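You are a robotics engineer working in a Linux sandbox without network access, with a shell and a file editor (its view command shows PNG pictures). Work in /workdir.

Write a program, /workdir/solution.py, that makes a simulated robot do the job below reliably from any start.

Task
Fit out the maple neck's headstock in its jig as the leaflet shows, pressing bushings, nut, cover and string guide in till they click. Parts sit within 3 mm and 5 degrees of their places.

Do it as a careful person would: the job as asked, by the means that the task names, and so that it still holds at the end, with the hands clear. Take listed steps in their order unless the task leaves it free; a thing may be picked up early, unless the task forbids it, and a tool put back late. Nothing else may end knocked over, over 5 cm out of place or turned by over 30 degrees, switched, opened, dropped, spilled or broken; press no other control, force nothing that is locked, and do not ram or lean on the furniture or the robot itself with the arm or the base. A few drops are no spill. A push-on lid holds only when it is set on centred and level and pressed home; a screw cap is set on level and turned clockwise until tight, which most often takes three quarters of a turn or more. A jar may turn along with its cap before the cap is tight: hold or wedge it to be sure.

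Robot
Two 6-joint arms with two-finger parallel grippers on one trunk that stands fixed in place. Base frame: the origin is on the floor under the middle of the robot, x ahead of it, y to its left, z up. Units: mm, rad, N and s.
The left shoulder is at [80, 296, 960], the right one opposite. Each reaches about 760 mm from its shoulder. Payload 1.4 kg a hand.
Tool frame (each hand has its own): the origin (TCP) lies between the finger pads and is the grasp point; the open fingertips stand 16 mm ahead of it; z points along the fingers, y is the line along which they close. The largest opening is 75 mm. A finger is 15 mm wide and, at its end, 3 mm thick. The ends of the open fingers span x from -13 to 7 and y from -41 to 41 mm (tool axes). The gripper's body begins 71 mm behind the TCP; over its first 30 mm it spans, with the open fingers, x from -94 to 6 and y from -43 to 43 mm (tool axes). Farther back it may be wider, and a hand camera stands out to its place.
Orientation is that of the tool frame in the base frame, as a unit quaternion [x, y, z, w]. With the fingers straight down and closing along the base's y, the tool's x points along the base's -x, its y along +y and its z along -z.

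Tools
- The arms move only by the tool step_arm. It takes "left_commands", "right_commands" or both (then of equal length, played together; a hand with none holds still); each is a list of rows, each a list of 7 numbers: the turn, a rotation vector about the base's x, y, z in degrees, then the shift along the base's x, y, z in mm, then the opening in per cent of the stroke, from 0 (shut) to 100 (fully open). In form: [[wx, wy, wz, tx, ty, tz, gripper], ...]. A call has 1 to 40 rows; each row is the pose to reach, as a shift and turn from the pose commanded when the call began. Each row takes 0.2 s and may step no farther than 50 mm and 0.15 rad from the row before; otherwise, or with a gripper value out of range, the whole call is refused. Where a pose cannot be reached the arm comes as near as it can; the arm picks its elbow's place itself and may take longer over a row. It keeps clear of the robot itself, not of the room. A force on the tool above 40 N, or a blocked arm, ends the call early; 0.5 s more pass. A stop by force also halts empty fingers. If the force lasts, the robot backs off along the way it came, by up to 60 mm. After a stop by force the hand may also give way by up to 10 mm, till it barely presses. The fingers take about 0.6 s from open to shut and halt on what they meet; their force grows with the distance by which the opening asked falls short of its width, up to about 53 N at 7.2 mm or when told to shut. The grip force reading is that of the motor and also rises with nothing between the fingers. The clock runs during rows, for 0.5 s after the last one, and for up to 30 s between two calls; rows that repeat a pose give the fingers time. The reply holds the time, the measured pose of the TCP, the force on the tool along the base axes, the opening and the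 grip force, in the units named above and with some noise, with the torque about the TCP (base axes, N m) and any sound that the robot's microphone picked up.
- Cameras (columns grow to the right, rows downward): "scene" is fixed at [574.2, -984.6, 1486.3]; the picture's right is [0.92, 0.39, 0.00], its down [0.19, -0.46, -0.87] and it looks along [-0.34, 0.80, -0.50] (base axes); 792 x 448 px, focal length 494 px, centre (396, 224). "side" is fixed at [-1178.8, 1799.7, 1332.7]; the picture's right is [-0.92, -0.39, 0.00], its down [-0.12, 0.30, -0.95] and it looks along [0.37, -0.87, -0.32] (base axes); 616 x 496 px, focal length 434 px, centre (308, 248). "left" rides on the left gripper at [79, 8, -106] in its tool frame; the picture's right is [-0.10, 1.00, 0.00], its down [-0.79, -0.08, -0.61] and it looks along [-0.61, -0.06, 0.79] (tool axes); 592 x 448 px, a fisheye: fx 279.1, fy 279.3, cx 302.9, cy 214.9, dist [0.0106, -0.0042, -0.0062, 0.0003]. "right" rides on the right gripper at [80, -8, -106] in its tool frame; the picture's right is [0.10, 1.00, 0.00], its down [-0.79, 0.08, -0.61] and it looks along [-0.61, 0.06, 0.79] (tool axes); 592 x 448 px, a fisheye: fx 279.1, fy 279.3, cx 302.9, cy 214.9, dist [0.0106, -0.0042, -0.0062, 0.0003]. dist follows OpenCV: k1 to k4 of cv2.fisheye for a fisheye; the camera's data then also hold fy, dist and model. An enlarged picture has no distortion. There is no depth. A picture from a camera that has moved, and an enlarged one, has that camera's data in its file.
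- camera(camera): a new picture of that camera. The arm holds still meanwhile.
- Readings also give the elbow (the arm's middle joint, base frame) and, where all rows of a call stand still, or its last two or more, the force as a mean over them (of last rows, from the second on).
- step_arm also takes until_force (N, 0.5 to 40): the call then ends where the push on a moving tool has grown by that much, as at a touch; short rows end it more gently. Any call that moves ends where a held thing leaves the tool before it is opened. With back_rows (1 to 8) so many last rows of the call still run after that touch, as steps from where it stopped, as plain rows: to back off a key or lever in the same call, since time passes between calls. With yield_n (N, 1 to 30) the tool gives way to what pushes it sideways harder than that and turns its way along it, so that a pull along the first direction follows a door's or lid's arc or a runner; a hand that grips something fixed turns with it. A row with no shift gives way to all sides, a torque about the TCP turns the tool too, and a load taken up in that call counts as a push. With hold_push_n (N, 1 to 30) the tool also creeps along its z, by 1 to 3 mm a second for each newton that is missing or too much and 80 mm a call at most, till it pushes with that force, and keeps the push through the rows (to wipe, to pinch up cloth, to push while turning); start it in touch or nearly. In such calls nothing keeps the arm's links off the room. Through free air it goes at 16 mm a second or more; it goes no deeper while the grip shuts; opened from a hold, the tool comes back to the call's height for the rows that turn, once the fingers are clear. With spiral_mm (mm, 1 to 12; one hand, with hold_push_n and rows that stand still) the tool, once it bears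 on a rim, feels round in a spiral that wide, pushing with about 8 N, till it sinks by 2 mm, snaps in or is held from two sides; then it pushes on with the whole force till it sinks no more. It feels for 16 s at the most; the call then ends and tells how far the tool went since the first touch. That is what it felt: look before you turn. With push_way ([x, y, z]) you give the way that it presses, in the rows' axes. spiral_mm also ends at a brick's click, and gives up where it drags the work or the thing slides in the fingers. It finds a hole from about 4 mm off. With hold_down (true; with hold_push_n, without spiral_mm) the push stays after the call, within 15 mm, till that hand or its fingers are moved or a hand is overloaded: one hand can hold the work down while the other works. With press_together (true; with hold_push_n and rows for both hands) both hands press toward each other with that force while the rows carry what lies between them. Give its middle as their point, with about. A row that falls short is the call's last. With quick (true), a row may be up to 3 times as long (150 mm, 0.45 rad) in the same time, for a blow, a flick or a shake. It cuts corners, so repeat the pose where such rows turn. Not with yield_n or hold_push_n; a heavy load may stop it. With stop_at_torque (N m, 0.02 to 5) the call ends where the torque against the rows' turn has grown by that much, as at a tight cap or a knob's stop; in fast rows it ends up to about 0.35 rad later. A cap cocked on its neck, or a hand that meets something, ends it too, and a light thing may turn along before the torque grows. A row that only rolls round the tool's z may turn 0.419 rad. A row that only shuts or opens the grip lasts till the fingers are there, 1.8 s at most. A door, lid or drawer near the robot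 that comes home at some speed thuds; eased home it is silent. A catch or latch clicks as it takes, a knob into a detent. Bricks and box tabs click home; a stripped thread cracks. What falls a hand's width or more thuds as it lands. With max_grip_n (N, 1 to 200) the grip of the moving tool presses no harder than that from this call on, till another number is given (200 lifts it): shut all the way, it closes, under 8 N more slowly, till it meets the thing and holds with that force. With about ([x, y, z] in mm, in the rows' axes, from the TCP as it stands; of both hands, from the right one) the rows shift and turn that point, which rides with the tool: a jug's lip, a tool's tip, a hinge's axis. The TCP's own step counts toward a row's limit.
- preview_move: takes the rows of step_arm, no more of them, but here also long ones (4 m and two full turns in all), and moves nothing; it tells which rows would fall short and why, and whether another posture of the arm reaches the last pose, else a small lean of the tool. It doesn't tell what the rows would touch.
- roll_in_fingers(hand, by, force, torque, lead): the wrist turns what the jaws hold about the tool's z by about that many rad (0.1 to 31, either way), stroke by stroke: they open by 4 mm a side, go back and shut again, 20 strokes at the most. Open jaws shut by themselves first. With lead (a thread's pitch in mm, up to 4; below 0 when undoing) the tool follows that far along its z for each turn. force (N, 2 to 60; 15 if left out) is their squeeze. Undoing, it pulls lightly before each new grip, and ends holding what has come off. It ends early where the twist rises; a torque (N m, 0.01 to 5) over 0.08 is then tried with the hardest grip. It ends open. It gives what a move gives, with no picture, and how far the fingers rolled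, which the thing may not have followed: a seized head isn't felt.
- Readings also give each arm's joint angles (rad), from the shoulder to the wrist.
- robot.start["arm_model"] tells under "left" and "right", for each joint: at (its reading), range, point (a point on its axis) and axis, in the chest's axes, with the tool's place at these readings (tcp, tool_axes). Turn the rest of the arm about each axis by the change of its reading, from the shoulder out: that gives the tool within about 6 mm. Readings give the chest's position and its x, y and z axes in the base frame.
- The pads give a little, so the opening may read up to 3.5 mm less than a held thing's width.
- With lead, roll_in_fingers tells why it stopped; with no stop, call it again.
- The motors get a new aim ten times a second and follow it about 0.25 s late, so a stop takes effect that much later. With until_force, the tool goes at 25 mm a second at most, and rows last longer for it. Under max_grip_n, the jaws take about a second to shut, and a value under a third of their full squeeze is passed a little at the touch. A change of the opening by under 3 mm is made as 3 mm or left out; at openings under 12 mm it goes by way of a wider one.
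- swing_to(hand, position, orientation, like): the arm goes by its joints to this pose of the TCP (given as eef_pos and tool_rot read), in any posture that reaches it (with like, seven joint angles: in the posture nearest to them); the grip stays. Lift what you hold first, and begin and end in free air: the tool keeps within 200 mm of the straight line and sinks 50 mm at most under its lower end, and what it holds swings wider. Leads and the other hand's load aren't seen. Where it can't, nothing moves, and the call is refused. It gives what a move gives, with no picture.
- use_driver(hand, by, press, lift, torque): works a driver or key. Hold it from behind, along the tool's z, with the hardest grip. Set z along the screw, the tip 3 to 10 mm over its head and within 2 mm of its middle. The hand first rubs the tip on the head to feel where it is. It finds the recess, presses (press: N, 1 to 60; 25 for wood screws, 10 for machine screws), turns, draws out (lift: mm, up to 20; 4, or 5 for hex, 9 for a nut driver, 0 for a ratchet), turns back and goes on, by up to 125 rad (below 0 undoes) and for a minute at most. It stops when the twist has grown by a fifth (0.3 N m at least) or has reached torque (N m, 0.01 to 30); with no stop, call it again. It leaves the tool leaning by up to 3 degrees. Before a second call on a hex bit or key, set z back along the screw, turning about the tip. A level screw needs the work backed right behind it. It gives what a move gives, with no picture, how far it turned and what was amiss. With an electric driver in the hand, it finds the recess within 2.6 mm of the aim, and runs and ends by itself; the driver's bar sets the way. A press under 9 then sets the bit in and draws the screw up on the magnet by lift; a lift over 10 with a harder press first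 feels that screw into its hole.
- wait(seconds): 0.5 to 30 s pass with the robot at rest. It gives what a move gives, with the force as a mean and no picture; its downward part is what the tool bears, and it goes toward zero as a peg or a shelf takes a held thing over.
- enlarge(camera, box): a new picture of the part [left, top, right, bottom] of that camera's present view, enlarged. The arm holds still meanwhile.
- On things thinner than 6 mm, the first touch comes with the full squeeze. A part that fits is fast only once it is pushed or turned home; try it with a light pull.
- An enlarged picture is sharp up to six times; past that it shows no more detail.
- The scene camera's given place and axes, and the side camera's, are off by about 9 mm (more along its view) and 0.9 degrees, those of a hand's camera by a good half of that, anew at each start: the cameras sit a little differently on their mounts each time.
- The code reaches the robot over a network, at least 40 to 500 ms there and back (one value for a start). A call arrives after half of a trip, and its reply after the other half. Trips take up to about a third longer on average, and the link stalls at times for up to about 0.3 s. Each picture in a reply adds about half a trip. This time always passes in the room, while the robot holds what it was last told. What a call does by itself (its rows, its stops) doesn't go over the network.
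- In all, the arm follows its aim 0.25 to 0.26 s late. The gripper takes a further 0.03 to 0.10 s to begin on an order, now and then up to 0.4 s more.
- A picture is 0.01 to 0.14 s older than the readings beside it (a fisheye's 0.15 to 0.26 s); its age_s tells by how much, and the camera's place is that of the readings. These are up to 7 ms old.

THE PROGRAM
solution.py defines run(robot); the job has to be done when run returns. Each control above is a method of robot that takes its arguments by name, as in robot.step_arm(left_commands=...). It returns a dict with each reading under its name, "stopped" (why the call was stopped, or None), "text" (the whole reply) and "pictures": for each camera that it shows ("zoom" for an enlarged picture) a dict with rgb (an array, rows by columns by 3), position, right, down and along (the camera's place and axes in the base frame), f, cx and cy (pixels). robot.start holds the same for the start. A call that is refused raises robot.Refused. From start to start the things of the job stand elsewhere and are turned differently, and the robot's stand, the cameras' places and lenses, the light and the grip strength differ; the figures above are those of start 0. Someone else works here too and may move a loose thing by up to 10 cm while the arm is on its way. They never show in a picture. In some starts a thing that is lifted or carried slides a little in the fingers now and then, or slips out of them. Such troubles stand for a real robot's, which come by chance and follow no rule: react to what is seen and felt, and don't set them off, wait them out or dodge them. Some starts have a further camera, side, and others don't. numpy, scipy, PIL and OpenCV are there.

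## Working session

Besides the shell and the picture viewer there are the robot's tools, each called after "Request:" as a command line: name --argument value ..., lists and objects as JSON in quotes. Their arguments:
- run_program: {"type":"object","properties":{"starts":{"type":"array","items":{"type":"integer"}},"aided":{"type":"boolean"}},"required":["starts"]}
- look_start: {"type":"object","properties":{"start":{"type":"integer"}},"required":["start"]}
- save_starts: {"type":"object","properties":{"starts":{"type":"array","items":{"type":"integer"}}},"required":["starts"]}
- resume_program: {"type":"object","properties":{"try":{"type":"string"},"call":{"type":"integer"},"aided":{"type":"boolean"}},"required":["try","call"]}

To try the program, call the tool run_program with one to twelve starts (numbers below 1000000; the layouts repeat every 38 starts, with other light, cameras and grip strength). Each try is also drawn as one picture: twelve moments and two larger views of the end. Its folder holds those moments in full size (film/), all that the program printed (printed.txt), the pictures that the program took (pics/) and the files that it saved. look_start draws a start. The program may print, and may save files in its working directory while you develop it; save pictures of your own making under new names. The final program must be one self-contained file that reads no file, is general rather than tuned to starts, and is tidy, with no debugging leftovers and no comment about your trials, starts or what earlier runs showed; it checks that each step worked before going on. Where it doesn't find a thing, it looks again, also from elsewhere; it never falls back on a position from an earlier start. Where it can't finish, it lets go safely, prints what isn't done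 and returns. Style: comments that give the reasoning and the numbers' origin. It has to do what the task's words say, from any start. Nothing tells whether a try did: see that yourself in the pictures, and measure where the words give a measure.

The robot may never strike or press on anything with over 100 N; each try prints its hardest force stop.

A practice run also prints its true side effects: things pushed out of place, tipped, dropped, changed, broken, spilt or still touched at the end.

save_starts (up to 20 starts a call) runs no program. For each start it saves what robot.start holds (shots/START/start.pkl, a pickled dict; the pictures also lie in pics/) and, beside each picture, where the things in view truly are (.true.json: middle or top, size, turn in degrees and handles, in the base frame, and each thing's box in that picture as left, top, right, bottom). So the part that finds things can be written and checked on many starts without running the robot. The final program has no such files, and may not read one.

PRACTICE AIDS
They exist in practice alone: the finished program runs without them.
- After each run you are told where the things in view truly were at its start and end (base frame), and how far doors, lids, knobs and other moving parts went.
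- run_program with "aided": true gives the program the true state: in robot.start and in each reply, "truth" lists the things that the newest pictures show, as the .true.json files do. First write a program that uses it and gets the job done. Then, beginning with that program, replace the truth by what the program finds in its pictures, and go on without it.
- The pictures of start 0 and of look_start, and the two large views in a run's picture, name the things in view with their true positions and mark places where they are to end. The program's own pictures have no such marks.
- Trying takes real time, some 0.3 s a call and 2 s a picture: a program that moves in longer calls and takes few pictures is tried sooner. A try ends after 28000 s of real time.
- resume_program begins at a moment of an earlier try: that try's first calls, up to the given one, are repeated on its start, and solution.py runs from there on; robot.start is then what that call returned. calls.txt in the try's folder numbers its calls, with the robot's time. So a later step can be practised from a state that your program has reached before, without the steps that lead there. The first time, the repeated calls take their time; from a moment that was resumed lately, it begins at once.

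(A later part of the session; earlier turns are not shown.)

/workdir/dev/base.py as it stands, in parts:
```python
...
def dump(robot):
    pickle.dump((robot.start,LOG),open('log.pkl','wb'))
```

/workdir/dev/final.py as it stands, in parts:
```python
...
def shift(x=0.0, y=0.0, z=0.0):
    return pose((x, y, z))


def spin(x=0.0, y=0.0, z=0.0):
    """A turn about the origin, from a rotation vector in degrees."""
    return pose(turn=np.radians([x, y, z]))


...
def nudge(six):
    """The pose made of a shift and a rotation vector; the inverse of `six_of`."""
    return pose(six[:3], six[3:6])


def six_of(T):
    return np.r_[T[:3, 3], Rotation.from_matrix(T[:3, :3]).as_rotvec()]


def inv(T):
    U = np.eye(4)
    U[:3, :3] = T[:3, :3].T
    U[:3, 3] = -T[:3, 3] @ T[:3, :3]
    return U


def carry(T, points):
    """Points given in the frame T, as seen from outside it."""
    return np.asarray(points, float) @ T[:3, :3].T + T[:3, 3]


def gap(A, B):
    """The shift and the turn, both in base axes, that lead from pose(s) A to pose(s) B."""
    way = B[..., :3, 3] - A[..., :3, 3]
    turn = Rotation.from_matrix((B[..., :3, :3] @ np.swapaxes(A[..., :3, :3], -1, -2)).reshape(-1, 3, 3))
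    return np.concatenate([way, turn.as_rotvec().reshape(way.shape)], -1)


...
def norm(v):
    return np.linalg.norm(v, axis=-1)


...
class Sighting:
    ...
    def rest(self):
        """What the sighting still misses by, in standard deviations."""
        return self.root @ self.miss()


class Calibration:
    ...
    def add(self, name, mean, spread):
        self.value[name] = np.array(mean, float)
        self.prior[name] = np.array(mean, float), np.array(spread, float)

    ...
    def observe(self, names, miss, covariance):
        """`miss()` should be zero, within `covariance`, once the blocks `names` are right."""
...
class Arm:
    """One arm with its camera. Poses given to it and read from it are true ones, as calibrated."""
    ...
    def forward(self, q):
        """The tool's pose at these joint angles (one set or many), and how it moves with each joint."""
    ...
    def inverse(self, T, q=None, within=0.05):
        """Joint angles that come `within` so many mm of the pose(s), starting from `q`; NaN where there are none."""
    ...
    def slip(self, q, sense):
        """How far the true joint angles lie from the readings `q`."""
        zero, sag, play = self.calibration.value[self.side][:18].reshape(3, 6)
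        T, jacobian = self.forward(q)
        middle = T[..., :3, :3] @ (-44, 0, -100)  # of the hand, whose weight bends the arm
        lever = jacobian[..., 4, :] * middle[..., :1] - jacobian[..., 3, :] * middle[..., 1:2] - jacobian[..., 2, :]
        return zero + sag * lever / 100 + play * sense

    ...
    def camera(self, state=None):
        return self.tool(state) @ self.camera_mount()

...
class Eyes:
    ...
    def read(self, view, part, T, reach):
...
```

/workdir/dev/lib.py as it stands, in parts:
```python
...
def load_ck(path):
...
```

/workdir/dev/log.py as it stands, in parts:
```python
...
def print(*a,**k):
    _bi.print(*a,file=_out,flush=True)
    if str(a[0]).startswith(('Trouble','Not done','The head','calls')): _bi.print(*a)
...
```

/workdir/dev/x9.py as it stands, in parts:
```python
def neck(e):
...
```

```bash
cd /workdir; cat > dev/t_q5.py <<'E'
exec(open('/workdir/dev/q.py').read())
np.set_printoptions(precision=1,linewidth=220)
D=pickle.load(open('dev/calset.pkl','rb'))
M0=np.r_[[0]*6,0,2,-0.5,4,4,0,-2.8,-0.8,-0.3,0,-1,-1]/1000
def tool(a,model,x,q,s):
    a.calibration.value[a.side][:18]=x[:18];c=x[18:21]
    if model in'AD':
        T=a.forward(q+a.slip(q,s))[0];T=T.copy();T[...,:3,3]+=c
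        if model=='D':
            l=x[30:33];q1=q+a.slip(q,s)
            for k,(i,j) in enumerate(((1,2),(2,3),(3,4))):
                pass
        return T
    if model=='B':
        T=a.forward(q)[0].copy();T[...,:3,3]+=c
        p=a.inverse(T,q,within=50);return a.forward(p+a.slip(p,s))[0]
    if model=='C':
        T=a.forward(q+a.slip(q,s))[0].copy();T0=a.forward(q)[0]
        T[...,:3,3]=T0[...,:3,3]+(1+x[30])*(T[...,:3,3]-T0[...,:3,3])+c;return T
def fit(d,model):
    j=load_ck('runs/'+d+'/ck_1.pkl');a=j.right;J=D[d]['J'].copy();J[:2,3]=np.round((J[:2,3]-(25,-3))/50)*50+(25,-3)
    N0=J@inv(j.bench.jig.T)@j.bench.neck.T
    S=[s for s in D[d]['S'] if s['side']=='right'];V=[s for s in S if s['kind'] in('jig','neck')];F=[s for s in S if s['kind']=='fingers']
    X=D[d]['X']
    q=np.array([s['state'][0] for s in V+X]);sn=np.array([s['state'][1] for s in V+X])
    mean=np.r_[M0,[0]*13];sp=np.r_[[.06]*6,[.002]*6,[.001]*6,40,40,40,5,5,5,.015,.015,.015,30,30,.1,1]
    def res(x,parts=False):
        T=tool(a,model,x,q,sn);mount=a.mount@nudge(x[21:27]);N=shift(x[27],x[28])@N0@spin(z=np.degrees(x[29]))
        r=[s['root']@six_of(inv(t@mount@s['seen'])@(J if s['kind']=='jig' else N)) for t,s in zip(T,V)]
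        e=np.array([carry(t@mount@s['seen'],(0,0,22))-carry(J,(0,0,22)) for t,s in zip(T[len(V):],X)])
        f=[s['root']@six_of(mount@s['seen']) for s in F]
        if parts: return norm(np.array(r)),e
        return np.r_[np.ravel(r),(e/(.5,.5,2)).ravel(),np.ravel(f),(x-mean)/sp]
    o=least_squares(res,mean,x_scale=sp,loss='soft_l1',f_scale=3,max_nfev=15)
    chi,e=res(o.x,True)
    print(d,model,'cost %.0f'%(2*o.cost),'chi max %.1f'%chi.max(),'e',e.std(0).round(2).tolist(),'zero',o.x[:6]*1000,'c',o.x[18:21],'k %.2f'%o.x[30],flush=True)
if __name__=='__main__':
  for d in sys.argv[1:]:
    for m in 'ABC': fit(d,m)
E
time python3 dev/t_q5.py 058_start21 058_start59 056_start170 053_start160 056_start190
```

```text
058_start21 A cost 225 chi max 7.6 e [0.72, 0.45, 0.4] zero [ -6.7  -9.9 -13.  -82.9  10.3  40.7] c [-27.5   1.7  -1.4] k 0.00
058_start21 B cost 2318 chi max 38.0 e [1.56, 1.32, 1.07] zero [   1.6 -167.   119.1  -95.     7.4   41.2] c [0. 0. 0.] k 0.00
058_start21 C cost 219 chi max 7.5 e [0.71, 0.42, 0.45] zero [ -6.4  -5.8 -13.3 -83.   10.6  42.3] c [-26.9   1.4  -1. ] k -0.06
058_start59 A cost 180 chi max 5.8 e [0.82, 0.35, 0.49] zero [ -2.9  -4.3 -12.5 -85.2  10.5  45.5] c [-27.1  -0.2  -0.2] k 0.00
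058_start59 B cost 2193 chi max 37.7 e [1.73, 1.19, 1.07] zero [   3.3 -154.7  108.   -86.1   11.5   47.4] c [-0. -0. -0.] k 0.00
058_start59 C cost 205 chi max 6.3 e [0.81, 0.37, 0.37] zero [ -3.2  -3.5 -16.8 -83.9  10.9  47.1] c [-26.7  -0.   -0.7] k -0.03
056_start170 A cost 115 chi max 7.1 e [0.31, 0.26, 0.29] zero [  9.2 -20.    7.5 -62.5  31.1   6.3] c [-15.8   1.   -0.3] k 0.00
056_start170 B cost 1074 chi max 30.5 e [0.87, 0.57, 1.02] zero [  10.6 -116.5   95.4  -78.3   28.9    2.8] c [-0. -0. -0.] k 0.00
056_start170 C cost 112 chi max 6.9 e [0.34, 0.24, 0.32] zero [  9.5 -15.1   6.6 -63.7  31.4   6. ] c [-15.3   0.9   0.6] k -0.08
053_start160 A cost 126 chi max 9.9 e [0.33, 0.21, 0.26] zero [ -8.8 -22.6  23.6  52.2 -14.5 -27.1] c [16.7  2.2 -2.5] k 0.00
053_start160 B cost 953 chi max 31.9 e [0.48, 1.24, 0.54] zero [ -2.3  57.2 -29.7  47.5 -10.3 -17.7] c [ 0. -0. -0.] k 0.00
053_start160 C cost 145 chi max 9.9 e [0.36, 0.25, 0.3] zero [ -8.3 -16.5  20.6  49.4 -14.7 -30.1] c [16.4  2.1 -1.2] k 0.01
056_start190 A cost 97 chi max 7.0 e [0.49, 0.32, 0.42] zero [ 0.9  1.4 -7.8 49.2  2.7 24.5] c [ 9.2 -1.6 -4.1] k 0.00
056_start190 B cost 372 chi max 10.5 e [0.45, 0.59, 0.52] zero [ -5.9  56.1 -53.9  51.7   3.6  24. ] c [-0.  0. -0.] k 0.00
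056_start190 C cost 96 chi max 7.1 e [0.49, 0.3, 0.42] zero [ 0.9  7.1 -8.2 47.5  2.9 23.2] c [ 9.6 -1.4 -3.2] k 0.10
real	0m8.453s
user	0m8.458s
sys	0m0.063s
```

```bash
cd /workdir; python3 - <<'E'
s=open('dev/t_q5.py').read()
s=s.replace("p=a.inverse(T,q,within=50);","p=ik(a,T,q);")
s=s.replace("def tool(","""def ik(a,T,q):
    for _ in range(6):
        now,J=a.forward(q);q=q+np.clip(np.linalg.solve(J,gap(now,T)[...,None])[...,0],-.3,.3)
    return q
def tool(""")
s=s.replace("    if model=='C':","""    if model=='G':
        T=a.forward(q+a.slip(q,s)+x[31:37]*(q-(0,.7,1.4,.9,1.57,0)))[0].copy();T[...,:3,3]+=c;return T
    if model=='H':
        T=a.forward(q)[0].copy();T[...,:3,3]+=c
        p=ik(a,T,q);return a.forward(p+a.slip(p,s)+x[31:37]*(p-(0,.7,1.4,.9,1.57,0)))[0]
    if model=='C':""")
s=s.replace("[0]*13]","[0]*19]").replace("30,30,.1,1]","30,30,.1,1,[.02]*6]").replace("'k %.2f'%o.x[30]","'g',o.x[31:37]*1000").replace("in 'ABC'","in 'ABGH'")
open('dev/t_q5.py','w').write(s)
E
time python3 dev/t_q5.py 058_start21 058_start59 056_start170 053_start160 056_start190
```

```text
058_start21 A cost 225 chi max 7.6 e [0.72, 0.45, 0.4] zero [ -6.7  -9.9 -13.  -82.9  10.3  40.7] c [-27.5   1.7  -1.4] g [0. 0. 0. 0. 0. 0.]
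058_start21 B cost 283 chi max 7.1 e [0.82, 0.49, 0.37] zero [ -4.9 -13.   -6.7 -86.2  13.6  39.8] c [-26.6   1.3  -0.2] g [0. 0. 0. 0. 0. 0.]
058_start21 G cost 217 chi max 8.4 e [0.63, 0.36, 0.27] zero [ -4.3  -5.6 -16.3 -80.8  11.   40.7] c [-27.2   1.1  -2.7] g [-6.3  0.8 -2.6 -2.1 -0.7  0.3]
058_start21 H cost 250 chi max 7.6 e [0.76, 0.39, 0.3] zero [ -4.1  -2.7  -4.3 -90.2  14.3  39.6] c [-26.3   1.4   0.6] g [-5.  -2.4 -6.2 -1.2  1.4  0.7]
058_start59 A cost 180 chi max 5.8 e [0.82, 0.35, 0.49] zero [ -2.9  -4.3 -12.5 -85.2  10.5  45.5] c [-27.1  -0.2  -0.2] g [0. 0. 0. 0. 0. 0.]
058_start59 B cost 222 chi max 5.4 e [0.93, 0.38, 0.58] zero [ -1.5  -7.4  -7.  -87.4  13.7  45.3] c [-26.3  -0.3   0.7] g [0. 0. 0. 0. 0. 0.]
058_start59 G cost 157 chi max 6.1 e [0.76, 0.25, 0.31] zero [ -1.9  -0.4 -13.7 -86.4  11.1  46.3] c [-27.1  -0.2  -0.4] g [-6.  -4.2 -5.5 -3.6  1.2 -0.4]
058_start59 H cost 171 chi max 5.3 e [0.84, 0.2, 0.47] zero [ -2.    6.4  -3.9 -95.5  14.3  43.9] c [-26.3   0.3   2.4] g [ -5.6  -7.8 -10.   -2.5   4.5   0.5]
056_start170 A cost 115 chi max 7.1 e [0.31, 0.26, 0.29] zero [  9.2 -20.    7.5 -62.5  31.1   6.3] c [-15.8   1.   -0.3] g [0. 0. 0. 0. 0. 0.]
056_start170 B cost 125 chi max 7.1 e [0.34, 0.27, 0.29] zero [  9.4 -21.9  11.9 -64.4  31.4   5.7] c [-15.3   1.1   0.6] g [0. 0. 0. 0. 0. 0.]
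056_start170 G cost 96 chi max 6.6 e [0.28, 0.19, 0.27] zero [  9.6  -5.5   1.4 -64.3  31.7   5.7] c [-16.2   0.9   0.9] g [-6.4 -0.3 -2.8  1.6 -3.6 -0.4]
056_start170 H cost 104 chi max 6.6 e [0.28, 0.19, 0.27] zero [  9.5  -6.1   4.4 -65.5  32.    5.6] c [-15.6   1.1   1.2] g [-6.3  0.4 -3.1  2.  -3.2 -0.3]
053_start160 A cost 126 chi max 9.9 e [0.33, 0.21, 0.26] zero [ -8.8 -22.6  23.6  52.2 -14.5 -27.1] c [16.7  2.2 -2.5] g [0. 0. 0. 0. 0. 0.]
053_start160 B cost 151 chi max 10.1 e [0.4, 0.22, 0.24] zero [ -9.  -26.1  26.6  52.7 -14.2 -26.6] c [17.1  2.6 -2.7] g [0. 0. 0. 0. 0. 0.]
053_start160 G cost 148 chi max 9.7 e [0.31, 0.23, 0.28] zero [ -8.3 -18.2  24.9  48.6 -13.7 -29.4] c [17.1  2.2 -0.5] g [ 0.2 -1.2 -1.9  0.5 -7.3  0.4]
053_start160 H cost 139 chi max 9.5 e [0.32, 0.21, 0.24] zero [ -9.4 -15.7  31.1  47.  -14.4 -27. ] c [17.8  2.8 -1.7] g [-0.4  1.9 -3.5  1.8  2.5  0.1]
056_start190 A cost 97 chi max 7.0 e [0.49, 0.32, 0.42] zero [ 0.9  1.4 -7.8 49.2  2.7 24.5] c [ 9.2 -1.6 -4.1] g [0. 0. 0. 0. 0. 0.]
056_start190 B cost 89 chi max 7.0 e [0.27, 0.29, 0.42] zero [ 1.3 -0.6 -5.  47.6  3.5 25.2] c [ 9.8 -1.6 -3.9] g [0. 0. 0. 0. 0. 0.]
056_start190 G cost 89 chi max 7.2 e [0.5, 0.28, 0.39] zero [ 2.   3.6 -9.5 51.2  2.8 24.3] c [ 8.9 -1.6 -4.2] g [-3.5 -3.3 -3.2 -5.4 -0.  -0.3]
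056_start190 H cost 81 chi max 7.3 e [0.25, 0.26, 0.39] zero [  2.3   2.5 -10.   50.5   3.6  25.1] c [ 8.9 -1.8 -3.9] g [-3.9 -4.4 -2.8 -5.3  0.1 -0.3]
real	0m18.401s
user	0m18.167s
sys	0m0.089s
```

```bash
cd /workdir; python3 - <<'E'
s=open('dev/t_q5.py').read()
s=s.replace("if __name__","""    if os.environ.get('V'):
        print('  mount',o.x[21:24],o.x[24:27]*1000,'sag',o.x[6:12]*1000,'play',o.x[12:18]*1000)
        T=tool(a,model,o.x,q,sn);x=o.x;mount=a.mount@nudge(x[21:27]);N=shift(x[27],x[28])@N0@spin(z=np.degrees(x[29]))
        for k,(t,s) in enumerate(zip(T,V+X)):
            L=N if s.get('kind')=='neck' else J;tt=L@inv(s['seen'])@inv(mount);g=gap(tt,t)
            print('  ',s.get('kind','    ').ljust(4),' '.join('%5.2f'%v for v in s['state'][0]),' '.join('%2.0f'%v for v in s['state'][1]),g[:3],g[3:]*1000,'%.1f'%chi[k] if k<len(V) else '')
if __name__""").replace("in 'ABGH'","in os.environ.get('M','AB')")
open('dev/t_q5.py','w').write(s)
E
V=1 M=A python3 dev/t_q5.py 058_start21 056_start190
```

```text
058_start21 A cost 225 chi max 7.6 e [0.72, 0.45, 0.4] zero [ -6.7  -9.9 -13.  -82.9  10.3  40.7] c [-27.5   1.7  -1.4] g [0. 0. 0. 0. 0. 0.]
  mount [-0.8 -2.1  2.6] [11.1 -0.8  0.3] sag [ 0.   2.4 -1.5  4.3  3.8 -0. ] play [-2.4  0.4 -0.   0.5 -1.3 -0.6]
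   neck  0.36 -0.02  2.16  0.94  1.60  0.35  1  1 -1 -1 -1  1 [-0.3 -0.8  0.5] [ 0.3 -0.8  0.8] 3.0
   neck  0.55  0.10  2.29  0.69  1.98  1.22  1  1  1 -1  1  1 [0.4 0.2 0. ] [-0.3  1.6 -0.4] 1.6
   neck  0.44  0.45  1.90  0.90  1.56 -0.47  1  1 -1  1 -1 -1 [-0.2 -0.3 -0.4] [-0.4  7.9 -1.4] 3.7
   neck  0.66  0.12  2.41  0.29  1.87  0.56  1  1  1 -1  1  0 [ 0.7  1.2 -0. ] [ 2.  -0.5 -2. ] 4.8
   neck  0.59  0.32  2.04  0.71  1.37 -0.83  1  1 -1  1 -1 -1 [0.8 0.4 0.1] [ 5.7  4.7 -0.2] 4.0
   neck  0.30  0.22  2.15  0.88  1.73  1.66  1 -1  0  1  1  1 [-0.  -0.8 -0.2] [2.2 2.3 1.1] 3.1
   neck  1.01  0.78  1.23  1.29  1.99  1.68  1  1 -0  1  1  1 [-0.9 -0.5  2.5] [6.  1.6 4.2] 7.6
   jig   0.10  0.84  0.89  1.32  1.58  0.06  1  1  1 -1 -1 -1 [-0.4 -0.1  0.7] [ 0.3  1.5 -0.1] 2.7
   jig   0.25  0.64  1.59  0.61  2.04  0.82  1 -1  1 -1  1  1 [-0.7  0.5 -0.1] [ 0.5 -0.2 -2.2] 3.1
   jig   0.01  0.64  1.58  0.60  1.24 -0.65  1  1 -0 -1 -1 -1 [-0.5 -0.1 -0.7] [-0.5  1.9  0.7] 3.3
   jig   0.11  0.69  1.60  0.43  1.62  0.07  1  1  1 -1  1  1 [-0.8 -0.1 -1.1] [-3.   1.  -0.6] 4.9
   jig   0.09  1.08  0.76  1.23  1.58  0.06  1  1  1 -1 -1 -1 [1.7 0.2 0.1] [1.4 2.  1.9] 5.5
         0.17  1.05  0.92  1.01  1.53 -0.14  1  1  1 -1 -1 -1 [ 0.9 -0.3 -0.2] [ 2.2  1.4 -1.9] 
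         0.17  1.03  0.85  1.09  1.53 -0.16  1 -1  1 -0  1  1 [1.9 0.3 0.6] [ 1.1  0.7 -0.7] 
         0.10  1.01  0.99  0.98  1.52 -0.21  1  1  1 -1 -1 -1 [ 0.   0.1 -0.6] [-0.2  2.4 -0.1] 
         0.09  0.99  1.03  0.96  1.50 -0.24  1  1 -1 -1  1 -1 [ 0.  -0.1 -0.6] [-0.4  1.8 -0.2] 
         0.09  0.97  0.97  1.03  1.50 -0.23 -1 -1 -1  1 -1 -1 [0.5 0.2 0. ] [-0.8  0.8 -0.2] 
         0.02  1.01  0.99  1.00  1.50 -0.28  1  1  1 -1 -1 -1 [ 0.1 -0.5 -0.7] [-0.2  0.9  0.4] 
         0.02  0.96  0.96  1.05  1.49 -0.30  1 -1 -1  1 -1 -1 [ 0.3 -1.3  0.2] [-3.   0.3 -3.2] 
         0.03  1.02  0.87  1.16  1.74  0.71  1  1 -1  1  1  1 [ 0.8 -0.8 -0.3] [0.1 2.4 0.8] 
         0.02  0.98  0.93  1.09  1.44 -0.50  1 -1  0 -1 -1 -1 [ 0.3 -0.1  0.2] [ 1.4 -0.2 -0.1] 
         0.19  0.94  1.11  1.02  1.55 -0.13  1  1  1 -1 -1 -1 [-0.3  0.5 -0.4] [ 0.2  2.5 -0.4] 
         0.18  0.93  1.03  1.11  1.54 -0.13 -1 -1 -1  1  1 -1 [0.3 0.2 0.3] [ 0.2  1.  -0.2] 
         0.10  0.91  1.17  0.99  1.58  0.05  1  1  1 -1 -1 -1 [-0.6 -0.1 -0.8] [0.4 2.5 1.3] 
         0.10  0.95  1.12  1.03  1.57  0.06  1  1  1 -1 -1  1 [ 0.1  0.2 -0.3] [0.1 0.3 0.9] 
         0.11  0.91  1.07  1.11  1.59  0.06  1 -1 -1  1  1  1 [-0.1  0.  -0.1] [ 0.1  3.4 -1.7] 
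         0.05  0.91  1.18  1.11  1.39 -1.31  1  1  1 -1 -1 -1 [-0.5  0.1 -0.8] [ 0.9  1.6 -0.8] 
         0.06  0.88  1.12  1.19  1.42 -1.30 -1 -1 -1  1  1 -1 [-0.4 -0.1 -0. ] [-0.2  2.   0.2] 
         0.07  1.02  0.84  1.27  1.69  0.76  1  1 -1  0  1  1 [ 1.  -0.2  0.2] [1.3 5.7 0.5] 
         0.12  1.03  0.82  1.22  1.50 -0.41  1  1 -1 -1 -1 -1 [2.2 0.  0. ] [ 1.6  2.2 -0.9] 
056_start190 A cost 97 chi max 7.0 e [0.49, 0.32, 0.42] zero [ 0.9  1.4 -7.8 49.2  2.7 24.5] c [ 9.2 -1.6 -4.1] g [0. 0. 0. 0. 0. 0.]
  mount [-0.6 -0.8 -1.2] [-3.2 -1.5  2.9] sag [-0.   0.4 -0.1  6.4  3.7  0. ] play [-3.1 -0.6 -0.2 -0.4 -1.4 -1.1]
   neck  0.52  0.58  1.36  1.12  1.61  0.52  1  1 -1  1 -1  1 [-0.2 -0.6  0. ] [0.9 0.3 0.8] 1.8
   neck  0.68  0.48  1.75  0.77  2.00  1.36  1 -1  1 -1  1  1 [ 0.3 -0.1  0.1] [ 0.9 -0.3 -0.3] 1.2
   neck  0.59  0.80  1.27  1.03  1.56 -0.30  1  1 -1  1 -1 -1 [ 0.   0.1 -0.1] [-2.6  5.1  0.2] 2.0
   neck  0.76  0.47  1.90  0.34  1.92  0.67  1  1  1 -1  1  1 [-0.1 -0.  -0. ] [3.2 0.6 0.6] 1.9
   neck  0.70  0.67  1.48  0.75  1.39 -0.70  1  1 -1  1 -1 -1 [0.4 0.3 0.3] [5.8 4.2 0.4] 3.4
   neck  0.50  0.54  1.66  0.95  1.73  1.89  1 -1  1  1  1  1 [ 0.2 -0.3 -0.2] [-1.1  3.4  0.8] 2.0
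   neck  1.00  1.00  0.82  0.98  1.88  0.75  1  1  1 -1  1 -1 [-0.1  0.   2. ] [ 4.3 -0.7 -0.4] 7.0
   jig   0.30  0.93  0.77  1.06  1.67  0.26  1  1 -1  0 -1 -1 [-0.5  0.1 -0.2] [-0.9  1.   0.8] 1.9
   jig   0.40  1.10  0.73  0.95  2.10  1.00  1  1  1 -1  1  0 [-0.1  0.4 -0. ] [-0.4  0.9 -1.1] 1.5
   jig   0.20  0.92  1.06  0.65  1.33 -0.46  1 -1 -0 -1 -1 -1 [ 0.1 -0.2  0.1] [-1.2  1.7  0.3] 1.3
   jig   0.28  1.03  0.94  0.61  1.71  0.23  1  1  1 -1  1  1 [-0.3  0.1 -0.7] [-2.8 -0.2 -0.1] 2.9
   jig   0.28  1.10  0.73  0.84  1.68  0.24  1  1 -0  1 -1  1 [ 0.2  0.1 -0.2] [-0.5 -0.2 -0.8] 1.1
         0.29  1.09  0.90  0.52  1.43 -0.22  1  1  1 -1 -1 -1 [ 0.1  0.3 -0.5] [ 2.7  0.3 -0.4] 
         0.29  1.04  0.90  0.55  1.43 -0.22  1 -1 -1  1 -1 -1 [ 0.  -0.4  0.5] [ 1.5 -0.3 -1.7] 
         0.26  1.02  1.04  0.43  1.56 -0.03  1  1  1 -1 -1 -1 [-0.1 -0.2 -0.5] [0.4 0.1 0.1] 
         0.25  0.98  1.00  0.50  1.56 -0.04  1 -1 -1  1  1 -1 [ 0.1 -0.5  0.1] [ 0.1  0.1 -1.3] 
         0.19  1.09  0.87  0.62  1.53 -0.09  1  1  1 -1 -1 -1 [-0.   0.1 -0.6] [-0.9  2.5 -0.1] 
         0.19  1.07  0.80  0.70  1.53 -0.10  1 -1 -1  1 -1 -1 [ 0.6 -0.4  0.3] [-1.7  0.2 -2. ] 
         0.34  1.07  0.87  0.72  1.60  0.05  1  1  1 -1  1  1 [ 0.3 -0.1 -0.4] [-0.3 -0.3 -0.2] 
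         0.33  1.07  0.77  0.83  1.59  0.04 -1 -1 -1  1 -1 -1 [-0.2  0.4  0.5] [ 0.1  1.1 -0.8] 
         0.34  1.03  0.94  0.76  1.96  0.77  1  1 -1  0  1  1 [-0.4  0.1 -0.4] [-1.2  0.7  0.2] 
         0.33  1.17  0.54  1.08  1.94  0.80  1  1 -1  1  1  1 [1.7 0.4 0. ] [-0.7  0.7 -0.8] 
         0.24  1.00  1.02  0.69  1.78  0.44  1  1  1 -1  1  1 [-0.1 -0.5 -1. ] [-1.1 -0.4  0.7] 
         0.23  0.99  0.92  0.81  1.77  0.43 -1 -1 -1  1 -1 -1 [-0.  -0.4  0. ] [-1.6 -2.3  1.2] 
         0.36  1.08  0.76  0.91  1.97  0.80  1  1 -1  1  1  1 [ 0.2  0.2 -0.2] [-1.1  0.1 -0.4] 
         0.24  1.03  0.82  0.81  1.45 -0.27  1 -1  1 -1 -1 -1 [0.1 0.1 0.2] [-0.2  1.   0.4] 
```

```bash
cd /workdir; python3 - <<'E'
s=open('dev/t_q5.py').read()
s=s.replace("    if model=='C':","""    if model in'IJK':
        J=a.forward(q)[1];dq=np.linalg.solve(J,np.broadcast_to(np.r_[c,0,0,0],q.shape)[...,None])[...,0]
        if model=='I': return a.forward(q+dq+a.slip(q,s))[0]
        if model=='K': return a.forward(q+dq+a.slip(q+dq,s))[0]
        T=a.forward(q+a.slip(q,s))[0].copy();T[...,:3,3]+=c
        U=a.forward(q+dq+a.slip(q,s))[0];T[...,:3,3]+=x[30]*(U-T)[...,:3,3];return T
    if model=='C':""").replace("'g',o.x[31:37]*1000","'k %.2f'%o.x[30]")
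open('dev/t_q5.py','w').write(s)
E
M=AIJK python3 dev/t_q5.py 058_start21 058_start59 056_start170 053_start160 056_start190 053_start155
```

```text
058_start21 A cost 225 chi max 7.6 e [0.72, 0.45, 0.4] zero [ -6.7  -9.9 -13.  -82.9  10.3  40.7] c [-27.5   1.7  -1.4] k 0.00
058_start21 I cost 144 chi max 9.3 e [0.28, 0.31, 0.28] zero [ -0.7 -12.3   6.9 -99.3  11.9  44.5] c [-22.6  -0.5   2.8] k 0.00
058_start21 J cost 119 chi max 8.8 e [0.31, 0.33, 0.21] zero [ -3.3 -11.5   3.  -97.1  10.   43.5] c [-23.9   0.2   2. ] k 0.75
058_start21 K cost 141 chi max 8.9 e [0.29, 0.31, 0.28] zero [ -1.  -13.5   8.6 -98.9  11.8  44.3] c [-22.6  -0.4   2.7] k 0.00
058_start59 A cost 180 chi max 5.8 e [0.82, 0.35, 0.49] zero [ -2.9  -4.3 -12.5 -85.2  10.5  45.5] c [-27.1  -0.2  -0.2] k 0.00
058_start59 I cost 345 chi max 7.3 e [0.5, 0.56, 0.48] zero [ -0.1 -10.2   5.7 -99.7  13.4  49. ] c [-21.6   0.2   4.2] k 0.00
058_start59 J cost 93 chi max 6.5 e [0.35, 0.23, 0.24] zero [ -0.9  -5.1   1.7 -98.7  10.5  46.4] c [-23.8  -0.9   2.9] k 0.77
058_start59 K cost 340 chi max 7.1 e [0.49, 0.55, 0.48] zero [ -0.3  -9.8   5.6 -99.8  13.4  48.8] c [-21.7   0.3   4.3] k 0.00
056_start170 A cost 115 chi max 7.1 e [0.31, 0.26, 0.29] zero [  9.2 -20.    7.5 -62.5  31.1   6.3] c [-15.8   1.   -0.3] k 0.00
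056_start170 I cost 96 chi max 7.4 e [0.2, 0.22, 0.28] zero [ 10.9 -19.7  12.8 -68.   31.2   7.6] c [-14.1   0.2   1.3] k 0.00
056_start170 J cost 89 chi max 7.2 e [0.19, 0.21, 0.28] zero [ 11.  -20.   13.7 -69.3  31.    7.8] c [-13.8   0.2   1.6] k 1.25
056_start170 K cost 95 chi max 7.4 e [0.2, 0.22, 0.28] zero [ 10.8 -19.4  12.6 -67.9  31.2   7.5] c [-14.1   0.3   1.3] k 0.00
053_start160 A cost 126 chi max 9.9 e [0.33, 0.21, 0.26] zero [ -8.8 -22.6  23.6  52.2 -14.5 -27.1] c [16.7  2.2 -2.5] k 0.00
053_start160 I cost 140 chi max 10.6 e [0.25, 0.21, 0.23] zero [ -9.3 -21.5  23.8  50.6 -14.3 -27.6] c [17.1  2.6 -1.8] k 0.00
053_start160 J cost 126 chi max 10.2 e [0.29, 0.2, 0.24] zero [ -9.1 -22.3  23.7  51.3 -14.5 -27.4] c [16.9  2.4 -2.2] k 0.51
053_start160 K cost 141 chi max 10.7 e [0.25, 0.21, 0.23] zero [ -9.4 -21.4  23.3  50.5 -14.4 -27.8] c [17.1  2.7 -1.8] k 0.00
056_start190 A cost 97 chi max 7.0 e [0.49, 0.32, 0.42] zero [ 0.9  1.4 -7.8 49.2  2.7 24.5] c [ 9.2 -1.6 -4.1] k 0.00
056_start190 I cost 88 chi max 7.6 e [0.24, 0.26, 0.37] zero [ 0.7  0.3 -5.1 46.8  3.4 25.5] c [10.2 -1.1 -3.7] k 0.00
056_start190 J cost 87 chi max 7.6 e [0.24, 0.26, 0.36] zero [ 0.7 -0.2 -4.7 46.9  2.8 25.6] c [10.2 -1.2 -3.7] k 0.97
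056_start190 K cost 88 chi max 7.6 e [0.24, 0.26, 0.37] zero [ 0.6  1.6 -6.1 46.6  3.4 25.4] c [10.1 -1.  -3.5] k 0.00
053_start155 A cost 118 chi max 9.0 e [0.31, 0.4, 0.4] zero [ 4.  -5.5 13.8 31.4  7.   6.8] c [ 9.1 -2.3 -1. ] k 0.00
053_start155 I cost 112 chi max 9.2 e [0.27, 0.37, 0.42] zero [ 3.6 -6.4 15.1 30.1  7.2  5.9] c [ 9.8 -2.  -0.8] k 0.00
053_start155 J cost 110 chi max 9.2 e [0.27, 0.36, 0.44] zero [ 3.7 -6.8 16.2 29.2  6.8  5.8] c [10.1 -2.1 -0.6] k 1.37
053_start155 K cost 113 chi max 9.2 e [0.26, 0.37, 0.43] zero [ 3.5 -5.4 14.5 29.9  7.3  5.8] c [ 9.7 -1.9 -0.6] k 0.00
```

```bash
cd /workdir; cat > dev/t_q6.py <<'E'
exec(open('/workdir/dev/q.py').read())
np.set_printoptions(precision=1,linewidth=220)
D=pickle.load(open('dev/calset.pkl','rb'))
M0=np.r_[[0]*6,0,2,-0.5,4,4,0,-2.8,-0.8,-0.3,0,-1,-1]/1000
def tool(a,x,q,s,k,lam=0):
    a.calibration.value[a.side][:18]=x[:18];c=x[18:21]
    J=a.forward(q)[1]*np.repeat([1,200],3)[:,None];Jt=np.swapaxes(J,-1,-2)
    dq=np.linalg.solve(Jt@J+lam**2*np.eye(6),Jt@np.broadcast_to(np.r_[k*c,0,0,0],q.shape)[...,None])[...,0]
    T=a.forward(q+dq+a.slip(q,s))[0].copy();T[...,:3,3]+=(1-k)*c
    return T
def fit(d,k,lam=0):
    j=load_ck('runs/'+d+'/ck_1.pkl');J=D[d]['J'].copy();J[:2,3]=np.round((J[:2,3]-(25,-3))/50)*50+(25,-3)
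    N0=J@inv(j.bench.jig.T)@j.bench.neck.T;R0=J@inv(j.bench.jig.T)@j.bench.rack.T
    X=D[d]['X'];A=[]
    for a in (j.right,j.left):
        S=[s for s in D[d]['S'] if s['side']==a.side];V=[s for s in S if s['kind'] in('jig','neck','rack')];F=[s for s in S if s['kind']=='fingers']
        Y=X if a is j.right else []
        A.append((a,V,F,Y,np.array([s['state'][0] for s in V+Y]),np.array([s['state'][1] for s in V+Y])))
    mean=np.r_[M0,[0]*9,M0,[0]*9,[0]*8];one=np.r_[[.06]*6,[.002]*6,[.001]*6,40,40,40,5,5,5,.015,.015,.015];sp=np.r_[one,one,30,30,.1,30,30,.1,.001,.001]
    def res(x,parts=False):
        N=shift(x[54],x[55])@N0@spin(z=np.degrees(x[56]))@nudge(np.r_[0,0,0,x[60],x[61],0]);R=shift(x[57],x[58])@R0@spin(z=np.degrees(x[59]));L=dict(jig=J,neck=N,rack=R)
        r=[];f=[]
        for i,(a,V,F,Y,q,sn) in enumerate(A):
            y=x[27*i:27*i+27];T=tool(a,y,q,sn,k,lam);mount=a.mount@nudge(y[21:27])
            r+=[s['root']@six_of(inv(t@mount@s['seen'])@L[s['kind']]) for t,s in zip(T,V)]
            if Y: e=np.array([carry(t@mount@s['seen'],(0,0,22))-carry(J,(0,0,22)) for t,s in zip(T[len(V):],Y)])
            f+=[s['root']@six_of(mount@s['seen']) for s in F]
        if parts: return norm(np.array(r)),e
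        return np.r_[np.ravel(r),(e/(.5,.5,2)).ravel(),np.ravel(f),(x-mean)/sp]
    x=mean
    for _ in range(7):
        r=res(x);Jm=np.array([(res(x+1e-4*sp*u)-r)/1e-4 for u in np.eye(len(x))]).T
        w=1/np.sqrt(1+(r/4)**2) if _>1 else np.ones(len(r))
        x=x-sp*np.linalg.solve(Jm.T@(Jm*w[:,None]),Jm.T@(r*w))
    chi,e=res(x,True);r=res(x)
    return x,(r**2).sum(),chi,e,j
if __name__=='__main__':
    out={};seen=set()
    for d in D:
        lay=int(d.split('start')[1])%38
        if lay in seen: continue
        seen.add(lay);s=d+' '
        for k,lam in((0,0),(.85,0),(1,0),(1,20)):
            x,c,chi,e,j=fit(d,k,lam);s+='| %4.0f %.1f %.2f '%(c,chi.max(),e.std(0)[0])
            if k==1 and not lam: out[d]=x
        x=out[d];print(s,'R',x[:6]*1000,x[18:21],'L',x[27:33]*1000,x[45:48],flush=True)
    pickle.dump(out,open('dev/calfit.pkl','wb'))
E
time python3 dev/t_q6.py
```

```text
051_start47 |  191 5.5 0.20 |  192 5.4 0.20 |  193 5.4 0.20 |  194 5.4 0.21  R [ -13.1   -4.5   -0.5  -13.3   -0.9 -122.2] [-3.6  9.1  0.8] L [  0.3  -5.4   4.3   9.6  -9.1 -19.3] [5.5 1.  1.9]
051_start76 |  179 6.0 0.27 |  171 6.4 0.26 |  190 6.7 0.26 |  253 7.6 0.25  R [-2.2  1.8 -6.7 47.   2.  26.5] [ 9.8  0.4 -3.4] L [  2.8 -16.1  13.4  76.5  11.9  35.6] [22.8  0.9 -1.5]
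051_start77 |  144 4.5 0.26 |  141 4.6 0.23 |  141 4.6 0.22 |  156 5.8 0.21  R [  0.3 -15.9  11.6  36.    4.9  20. ] [11.1  1.1 -1.7] L [ 1.2 -2.2 10.3 42.3 -4.4 -2.2] [14.2  1.3  1.1]
051_start79 |  237 9.1 0.17 |  253 9.3 0.18 |  267 9.4 0.21 |  282 9.2 0.16  R [ -0.8 -10.2  12.9  32.2   5.8   6.4] [ 8.9 -0.1 -1.4] L [ 2.3 -0.9 14.4 46.  -1.1 22.9] [15.5  2.5  2.8]
051_start81 |  279 10.0 0.37 |  281 10.0 0.35 |  282 10.0 0.34 |  288 9.8 0.38  R [ -6.9 -14.1  18.  -29.4 -10.1 -18.5] [-3.9  1.5  1.1] L [ 13.2  -1.6   5.6  18.   38.2 -53.4] [ 8.2 -3.1  2.8]
051_start82 |  214 7.6 0.25 |  218 7.7 0.24 |  219 7.7 0.24 |  220 7.7 0.22  R [ 5.1 -1.8  8.4  7.9 27.1 37.1] [4.1 1.1 1.6] L [ -3.6   9.4  -2.6  19.5 -22.5  -5.3] [5.  3.  0.8]
051_start83 |  188 6.5 0.28 |  187 6.6 0.29 |  192 6.7 0.30 |  223 6.5 0.28  R [ -4.1  -7.2   1.9 -39.2   0.1 -51. ] [-9.2  3.7  0.3] L [ -4.2  -0.6   4.7 -13.6 -18.2  22.3] [-0.5  2.6  2.8]
051_start87 |  413 11.2 0.35 |  407 11.2 0.33 |  404 11.2 0.32 |  420 11.2 0.38  R [ 13.2  -5.1   8.2 -40.3  57.5 -34.5] [-6.9  6.4  3.1] L [  6.    1.8  20.8 -23.5   8.   86.3] [0.3 4.5 2.7]
051_start88 |  189 6.1 0.30 |  196 6.3 0.27 |  198 6.3 0.26 |  194 6.3 0.25  R [-11.6 -12.5  19.9  22.9 -16.8 -74.3] [10.3  3.6  0. ] L [ 10.4  -6.3   6.3  55.   26.  -18.6] [15.4 -0.6 -1.4]
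051_start92 |  133 3.8 0.27 |  143 4.3 0.27 |  147 4.4 0.27 |  157 4.3 0.28  R [  8.5 -12.6   7.6 -17.6  36.4 -40.7] [-2.5  4.7  0.3] L [12.8 -5.6 14.  44.1 55.5 19.9] [16.3 -4.   2.6]
053_start154 |  162 5.7 0.19 |  167 5.9 0.20 |  184 6.1 0.20 |  249 6.6 0.21  R [  0.   -4.6   3.  -35.2  18.1 -22.6] [-7.9  4.3  2.2] L [  7.9   9.7   5.3  44.7  20.3 -29.4] [14.6 -0.8  2.1]
053_start156 |  141 4.5 0.26 |  136 4.5 0.23 |  135 4.4 0.22 |  142 4.8 0.20  R [ -1.1  -2.2  -1.   37.6  10.3 -12.3] [ 7.2  3.1 -1.8] L [  3.6  -8.2   6.3 -44.6  -6.6  -9.4] [-8.4  3.2  3.3]
053_start160 |  330 7.5 0.37 |  361 7.9 0.31 |  368 8.0 0.28 |  354 7.9 0.26  R [-12.8 -14.3  19.3  49.4 -16.6 -28.4] [16.6  3.6 -1.1] L [ 6.9  1.2 -1.  53.7 24.2  3.7] [14.5 -1.7 -0.8]
053_start162 |  196 6.4 0.27 |  195 6.4 0.23 |  195 6.4 0.22 |  196 6.3 0.22  R [  2.9 -10.6   4.7  33.7  19.5  46.1] [ 8.3  0.3 -1.8] L [ 16.4  -6.4  11.7  28.1  43.6 -78.7] [10.3 -3.7  1. ]
056_start165 |  190 5.5 0.16 |  166 5.6 0.16 |  187 5.8 0.16 |  225 8.1 0.16  R [ -0.3 -11.3  11.3   3.5   7.8  30.9] [2.4 0.7 0. ] L [ 12.4   0.7  18.2  48.2  55.5 -45.9] [19.3 -6.1  4.4]
056_start166 |  192 5.9 0.29 |  173 5.6 0.14 |  170 5.5 0.17 |  179 6.5 0.17  R [ -0.9  -8.7  22.2  32.4  13.9 -36.4] [11.4  5.1  1. ] L [  2.3  -9.5  18.9 -23.7  -8.4  46.1] [-0.3  4.3  5.1]
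056_start167 |  250 7.0 0.39 |  254 7.1 0.37 |  255 7.1 0.37 |  267 6.9 0.41  R [  0.6 -12.9  12.5 -36.4  10.2 -93. ] [-7.   4.8  0.7] L [ -0.5   6.4   2.5   6.6 -14.4  46.9] [4.  4.4 2.3]
056_start169 |  167 7.2 0.22 |  165 7.1 0.20 |  165 7.1 0.19 |  165 6.8 0.21  R [  2.7 -14.6  23.4  15.4  18.1  34.6] [7.8 0.5 0.8] L [20.6  1.8 10.  15.9 62.4 29.3] [ 8.6 -0.8  4.7]
056_start170 |  168 5.8 0.29 |  148 6.0 0.20 |  146 6.0 0.18 |  193 6.5 0.26  R [  7.8 -14.9   8.9 -67.8  30.    6.6] [-14.4   1.6   1.9] L [10.1 -5.3  9.9  3.4 33.6  2.9] [ 5.3 -1.7  3.5]
056_start171 |  164 5.4 0.20 |  166 5.3 0.20 |  167 5.3 0.20 |  179 5.2 0.21  R [ -1.4  -4.2  -3.2  -7.8   9.6 -20.5] [-2.9  2.9  0.2] L [12.9  8.3 -2.1 47.7 32.6 10. ] [13.1 -0.2  2.2]
058_start21 |  400 6.7 0.73 |  275 6.5 0.33 |  284 6.8 0.29 |  401 7.7 0.50  R [  -3.3   -8.2    6.4 -100.4   10.1   44.1] [-23.    0.2   3.5] L [ -8.   -2.3  14.2  28.9 -42.1  28.5] [10.8  5.3  2.4]
real	1m29.969s
user	2m27.248s
sys	0m0.259s
```

```bash
cd /workdir; cp -r dev/src dev/src_old12; cat > dev/t_q7.py <<'E'
exec(open('/workdir/dev/q.py').read())
np.set_printoptions(precision=1,linewidth=220)
D=pickle.load(open('dev/calset.pkl','rb'))
slip0=Arm.slip
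def make(A):
    def slip(self,q,sense):
        zero=self.calibration.value[self.side][:6];half=np.maximum(q[...,2:3],0.55)/2
        return slip0(self,q,sense)+A*zero[3]**2/(np.sin(half)**2*np.tan(half))*(0,-.5,1,-.5,0,0)
    return slip
def replay(d,A,wide):
    Arm.slip=make(A);j=load_ck('runs/'+d+'/ck_1.pkl');c=j.calibration;S=c.sightings;c.sightings=[]
    for n in c.value:
        c.value[n][:]=c.prior[n][0]
        if n in('left','right') and wide is not None: c.prior[n][1][:6]=wide;c.prior[n][1][18]=12
    for s in S: c.observe(s.names,s.miss,np.linalg.inv(s.root.T@s.root))
    e=np.array([carry(j.right.camera(x['state'])@x['seen'],(0,0,22))-carry(j.bench.jig.T,(0,0,22)) for x in D[d]['X']])
    chi=np.array([norm(s.rest()) for s in c.sightings])
    return np.sqrt((e[:,:2]**2).sum(1).mean()),norm(e[:,:2]).max(),(chi**2).sum()
R=[]
for d in list(D)[int(sys.argv[1])::2]:
    r=np.array([replay(d,A,w) for A,w in((0,None),(.15,None),(.15,[.012,.015,.015,.05,.04,.05]),(.19,[.012,.015,.015,.05,.04,.05]))]);R.append(r)
    print(d.ljust(14),' | '.join('%.2f %.1f %4.0f'%tuple(x) for x in r),flush=True)
print(np.mean(R,0).round(2).tolist())
E
export OMP_NUM_THREADS=1 OPENBLAS_NUM_THREADS=1; (python3 dev/t_q7.py 0 > /tmp/a0 &  python3 dev/t_q7.py 1 > /tmp/a1; wait); cat /tmp/a0 /tmp/a1
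```

```text
051_start47    0.37 0.6   77 | 0.37 0.6   77 | 0.37 0.6   77 | 0.37 0.6   77
051_start77    0.47 0.9   79 | 0.45 0.9   77 | 0.45 0.8   78 | 0.45 0.8   77
051_start81    0.38 0.6   74 | 0.36 0.6   74 | 0.36 0.6   74 | 0.36 0.6   74
051_start83    0.60 1.1   70 | 0.58 1.1   68 | 0.59 1.1   69 | 0.58 1.1   68
051_start87    0.68 1.2   73 | 0.64 1.1   72 | 0.63 1.1   72 | 0.62 1.1   72
051_start92    0.48 0.8   59 | 0.48 0.8   59 | 0.48 0.8   59 | 0.48 0.8   59
053_start153   0.44 0.9   93 | 0.41 0.9   92 | 0.41 0.8   93 | 0.40 0.8   92
053_start155   0.73 1.3   75 | 0.69 1.2   73 | 0.70 1.2   74 | 0.69 1.2   73
053_start157   0.36 0.7   67 | 0.34 0.6   67 | 0.33 0.6   67 | 0.33 0.6   67
053_start159   0.39 0.7   77 | 0.38 0.6   76 | 0.39 0.6   76 | 0.38 0.6   76
053_start161   0.48 0.7   74 | 0.48 0.7   75 | 0.48 0.7   75 | 0.48 0.7   75
053_start163   0.45 0.8   73 | 0.41 0.7   73 | 0.40 0.7   74 | 0.39 0.6   74
056_start165   0.38 0.8  107 | 0.38 0.8   92 | 0.39 0.8   92 | 0.39 0.8   90
056_start167   0.50 0.9   67 | 0.48 0.8   66 | 0.48 0.8   66 | 0.48 0.8   66
056_start169   0.54 0.9   68 | 0.54 0.9   68 | 0.54 0.9   68 | 0.54 0.9   68
056_start171   0.41 0.6   83 | 0.41 0.6   83 | 0.41 0.6   83 | 0.41 0.6   84
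056_start191   0.48 0.8   85 | 0.46 0.8   84 | 0.45 0.8   84 | 0.45 0.8   84
056_start193   0.63 1.1   73 | 0.60 1.0   72 | 0.60 1.0   72 | 0.60 1.0   72
058_start59    2.09 3.9  209 | 1.13 2.4  104 | 1.15 2.4  104 | 1.09 2.3   95
[[0.57, 1.01, 83.25], [0.5, 0.89, 76.48], [0.51, 0.89, 76.62], [0.5, 0.88, 75.93]]
051_start76    0.51 1.1   79 | 0.49 1.1   65 | 0.48 1.1   65 | 0.48 1.1   63
051_start79    0.52 1.0   75 | 0.49 0.9   75 | 0.49 0.9   75 | 0.48 0.9   75
051_start82    0.62 1.4   64 | 0.62 1.4   64 | 0.62 1.4   65 | 0.62 1.4   65
051_start85    0.49 0.9   78 | 0.49 0.9   78 | 0.49 0.9   78 | 0.48 0.9   78
051_start88    0.65 1.1   76 | 0.64 1.1   77 | 0.64 1.1   77 | 0.64 1.1   77
053_start152   0.46 1.1  100 | 0.45 1.1   82 | 0.45 1.1   81 | 0.45 1.1   80
053_start154   0.39 0.7   67 | 0.39 0.7   63 | 0.39 0.7   64 | 0.39 0.7   63
053_start156   0.63 1.0   62 | 0.59 0.9   61 | 0.59 0.9   62 | 0.58 0.9   61
053_start158   0.35 0.8   63 | 0.35 0.8   63 | 0.35 0.8   63 | 0.35 0.8   63
053_start160   0.46 0.8   85 | 0.42 0.7   85 | 0.42 0.7   85 | 0.42 0.7   85
053_start162   0.42 0.7   81 | 0.40 0.7   80 | 0.39 0.7   80 | 0.39 0.7   80
056_start164   0.43 0.7   77 | 0.42 0.7   77 | 0.43 0.8   77 | 0.43 0.8   77
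056_start166   0.73 1.6   69 | 0.68 1.5   69 | 0.67 1.5   69 | 0.66 1.5   69
056_start168   0.38 0.7   69 | 0.38 0.7   68 | 0.38 0.7   68 | 0.38 0.7   68
056_start170   0.94 1.5   75 | 0.80 1.4   72 | 0.80 1.4   72 | 0.77 1.3   71
056_start190   0.69 1.9  138 | 0.65 1.7   73 | 0.65 1.7   73 | 0.64 1.6   68
056_start192   0.54 0.9   76 | 0.53 0.8   71 | 0.54 0.8   72 | 0.53 0.8   71
058_start21    2.58 4.4  350 | 1.52 2.9  166 | 1.55 2.9  167 | 1.38 2.6  148
[[0.66, 1.24, 93.53], [0.57, 1.11, 77.13], [0.57, 1.11, 77.33], [0.56, 1.09, 75.7]]
```

```bash
cd /workdir; python3 - <<'E'
s=open('dev/t_q7.py').read()
s=s.replace("A*zero[3]**2","abs(A)*(zero[3]*(np.cos(q[...,:1]) if A<0 else 1))**2")
s=s.replace("((0,None),(.15,None),(.15,[.012,.015,.015,.05,.04,.05]),(.19,[.012,.015,.015,.05,.04,.05]))","((.23,None),(-.19,None),(-.23,None),(-.28,None))")
s=s.replace("list(D)[int(sys.argv[1])::2]","['058_start21','058_start59','056_start190','056_start170','056_start166','053_start152','056_start165','053_start160','051_start76','053_start156'][int(sys.argv[1])::2]")
s=s.replace("    return np.sqrt","    if d=='058_start21' and A==-.23: print(chi,e.T,c.value['right'][:6]*1000,sep='\\n')\n    return np.sqrt")
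open('dev/t_q8.py','w').write(s)
E
export OMP_NUM_THREADS=1 OPENBLAS_NUM_THREADS=1; (python3 dev/t_q8.py 0 > /tmp/a0 &  python3 dev/t_q8.py 1 > /tmp/a1; wait); cat /tmp/a0 /tmp/a1
```

```text
[1.6 1.1 2.7 1.4 2.5 1.4 2.3 1.8 1.9 0.9 2.8 4.8 0.7 1.9 1.5 1.7 2.3 2.5 1.9 2.4 1.1 4.5 1.9 1.5 1.4]
[[ 0.8  1.7  0.1  0.4  1.3  0.3  1.4  1.8  0.5 -0.1  1.1 -0.3  0.4  0.8 -0.2  0.5  1.5  2.3]
 [-0.6  0.4 -0.1 -0.1  0.6 -0.5 -1.2 -0.2  0.2 -0.1  0.5 -0.3 -0.   0.2 -0.1  0.4  0.3  0. ]
 [-0.2  0.1 -0.3  0.   0.  -0.2  0.2  0.3  0.2 -0.2  0.2 -0.5  0.  -0.1 -0.3  0.2  0.6  0.3]]
[ 41.7  -1.7  -2.2 -98.1   6.1  45.2]
058_start21    1.19 2.3  132 | 1.33 2.6  141 | 1.16 2.3  125 | 1.01 2.0  109
056_start190   0.63 1.6   63 | 0.64 1.6   68 | 0.63 1.6   64 | 0.62 1.5   59
056_start166   0.65 1.4   69 | 0.65 1.4   69 | 0.64 1.4   69 | 0.62 1.4   69
056_start165   0.38 0.8   88 | 0.38 0.8   92 | 0.38 0.8   91 | 0.39 0.8   89
051_start76    0.48 1.1   62 | 0.49 1.1   63 | 0.48 1.1   62 | 0.48 1.1   61
[[0.67, 1.43, 83.14], [0.7, 1.51, 86.65], [0.66, 1.44, 81.92], [0.62, 1.36, 77.44]]
058_start59    1.02 2.2   87 | 1.05 2.2   94 | 0.99 2.1   86 | 0.93 1.9   76
056_start170   0.73 1.3   70 | 0.77 1.4   71 | 0.73 1.3   70 | 0.68 1.3   69
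053_start152   0.45 1.1   79 | 0.45 1.1   79 | 0.45 1.1   78 | 0.45 1.1   77
053_start160   0.41 0.7   85 | 0.42 0.7   85 | 0.41 0.7   85 | 0.40 0.7   84
053_start156   0.57 0.9   61 | 0.57 0.9   61 | 0.56 0.9   61 | 0.55 0.9   60
[[0.64, 1.21, 76.22], [0.65, 1.24, 77.97], [0.63, 1.2, 75.75], [0.6, 1.15, 73.43]]
```

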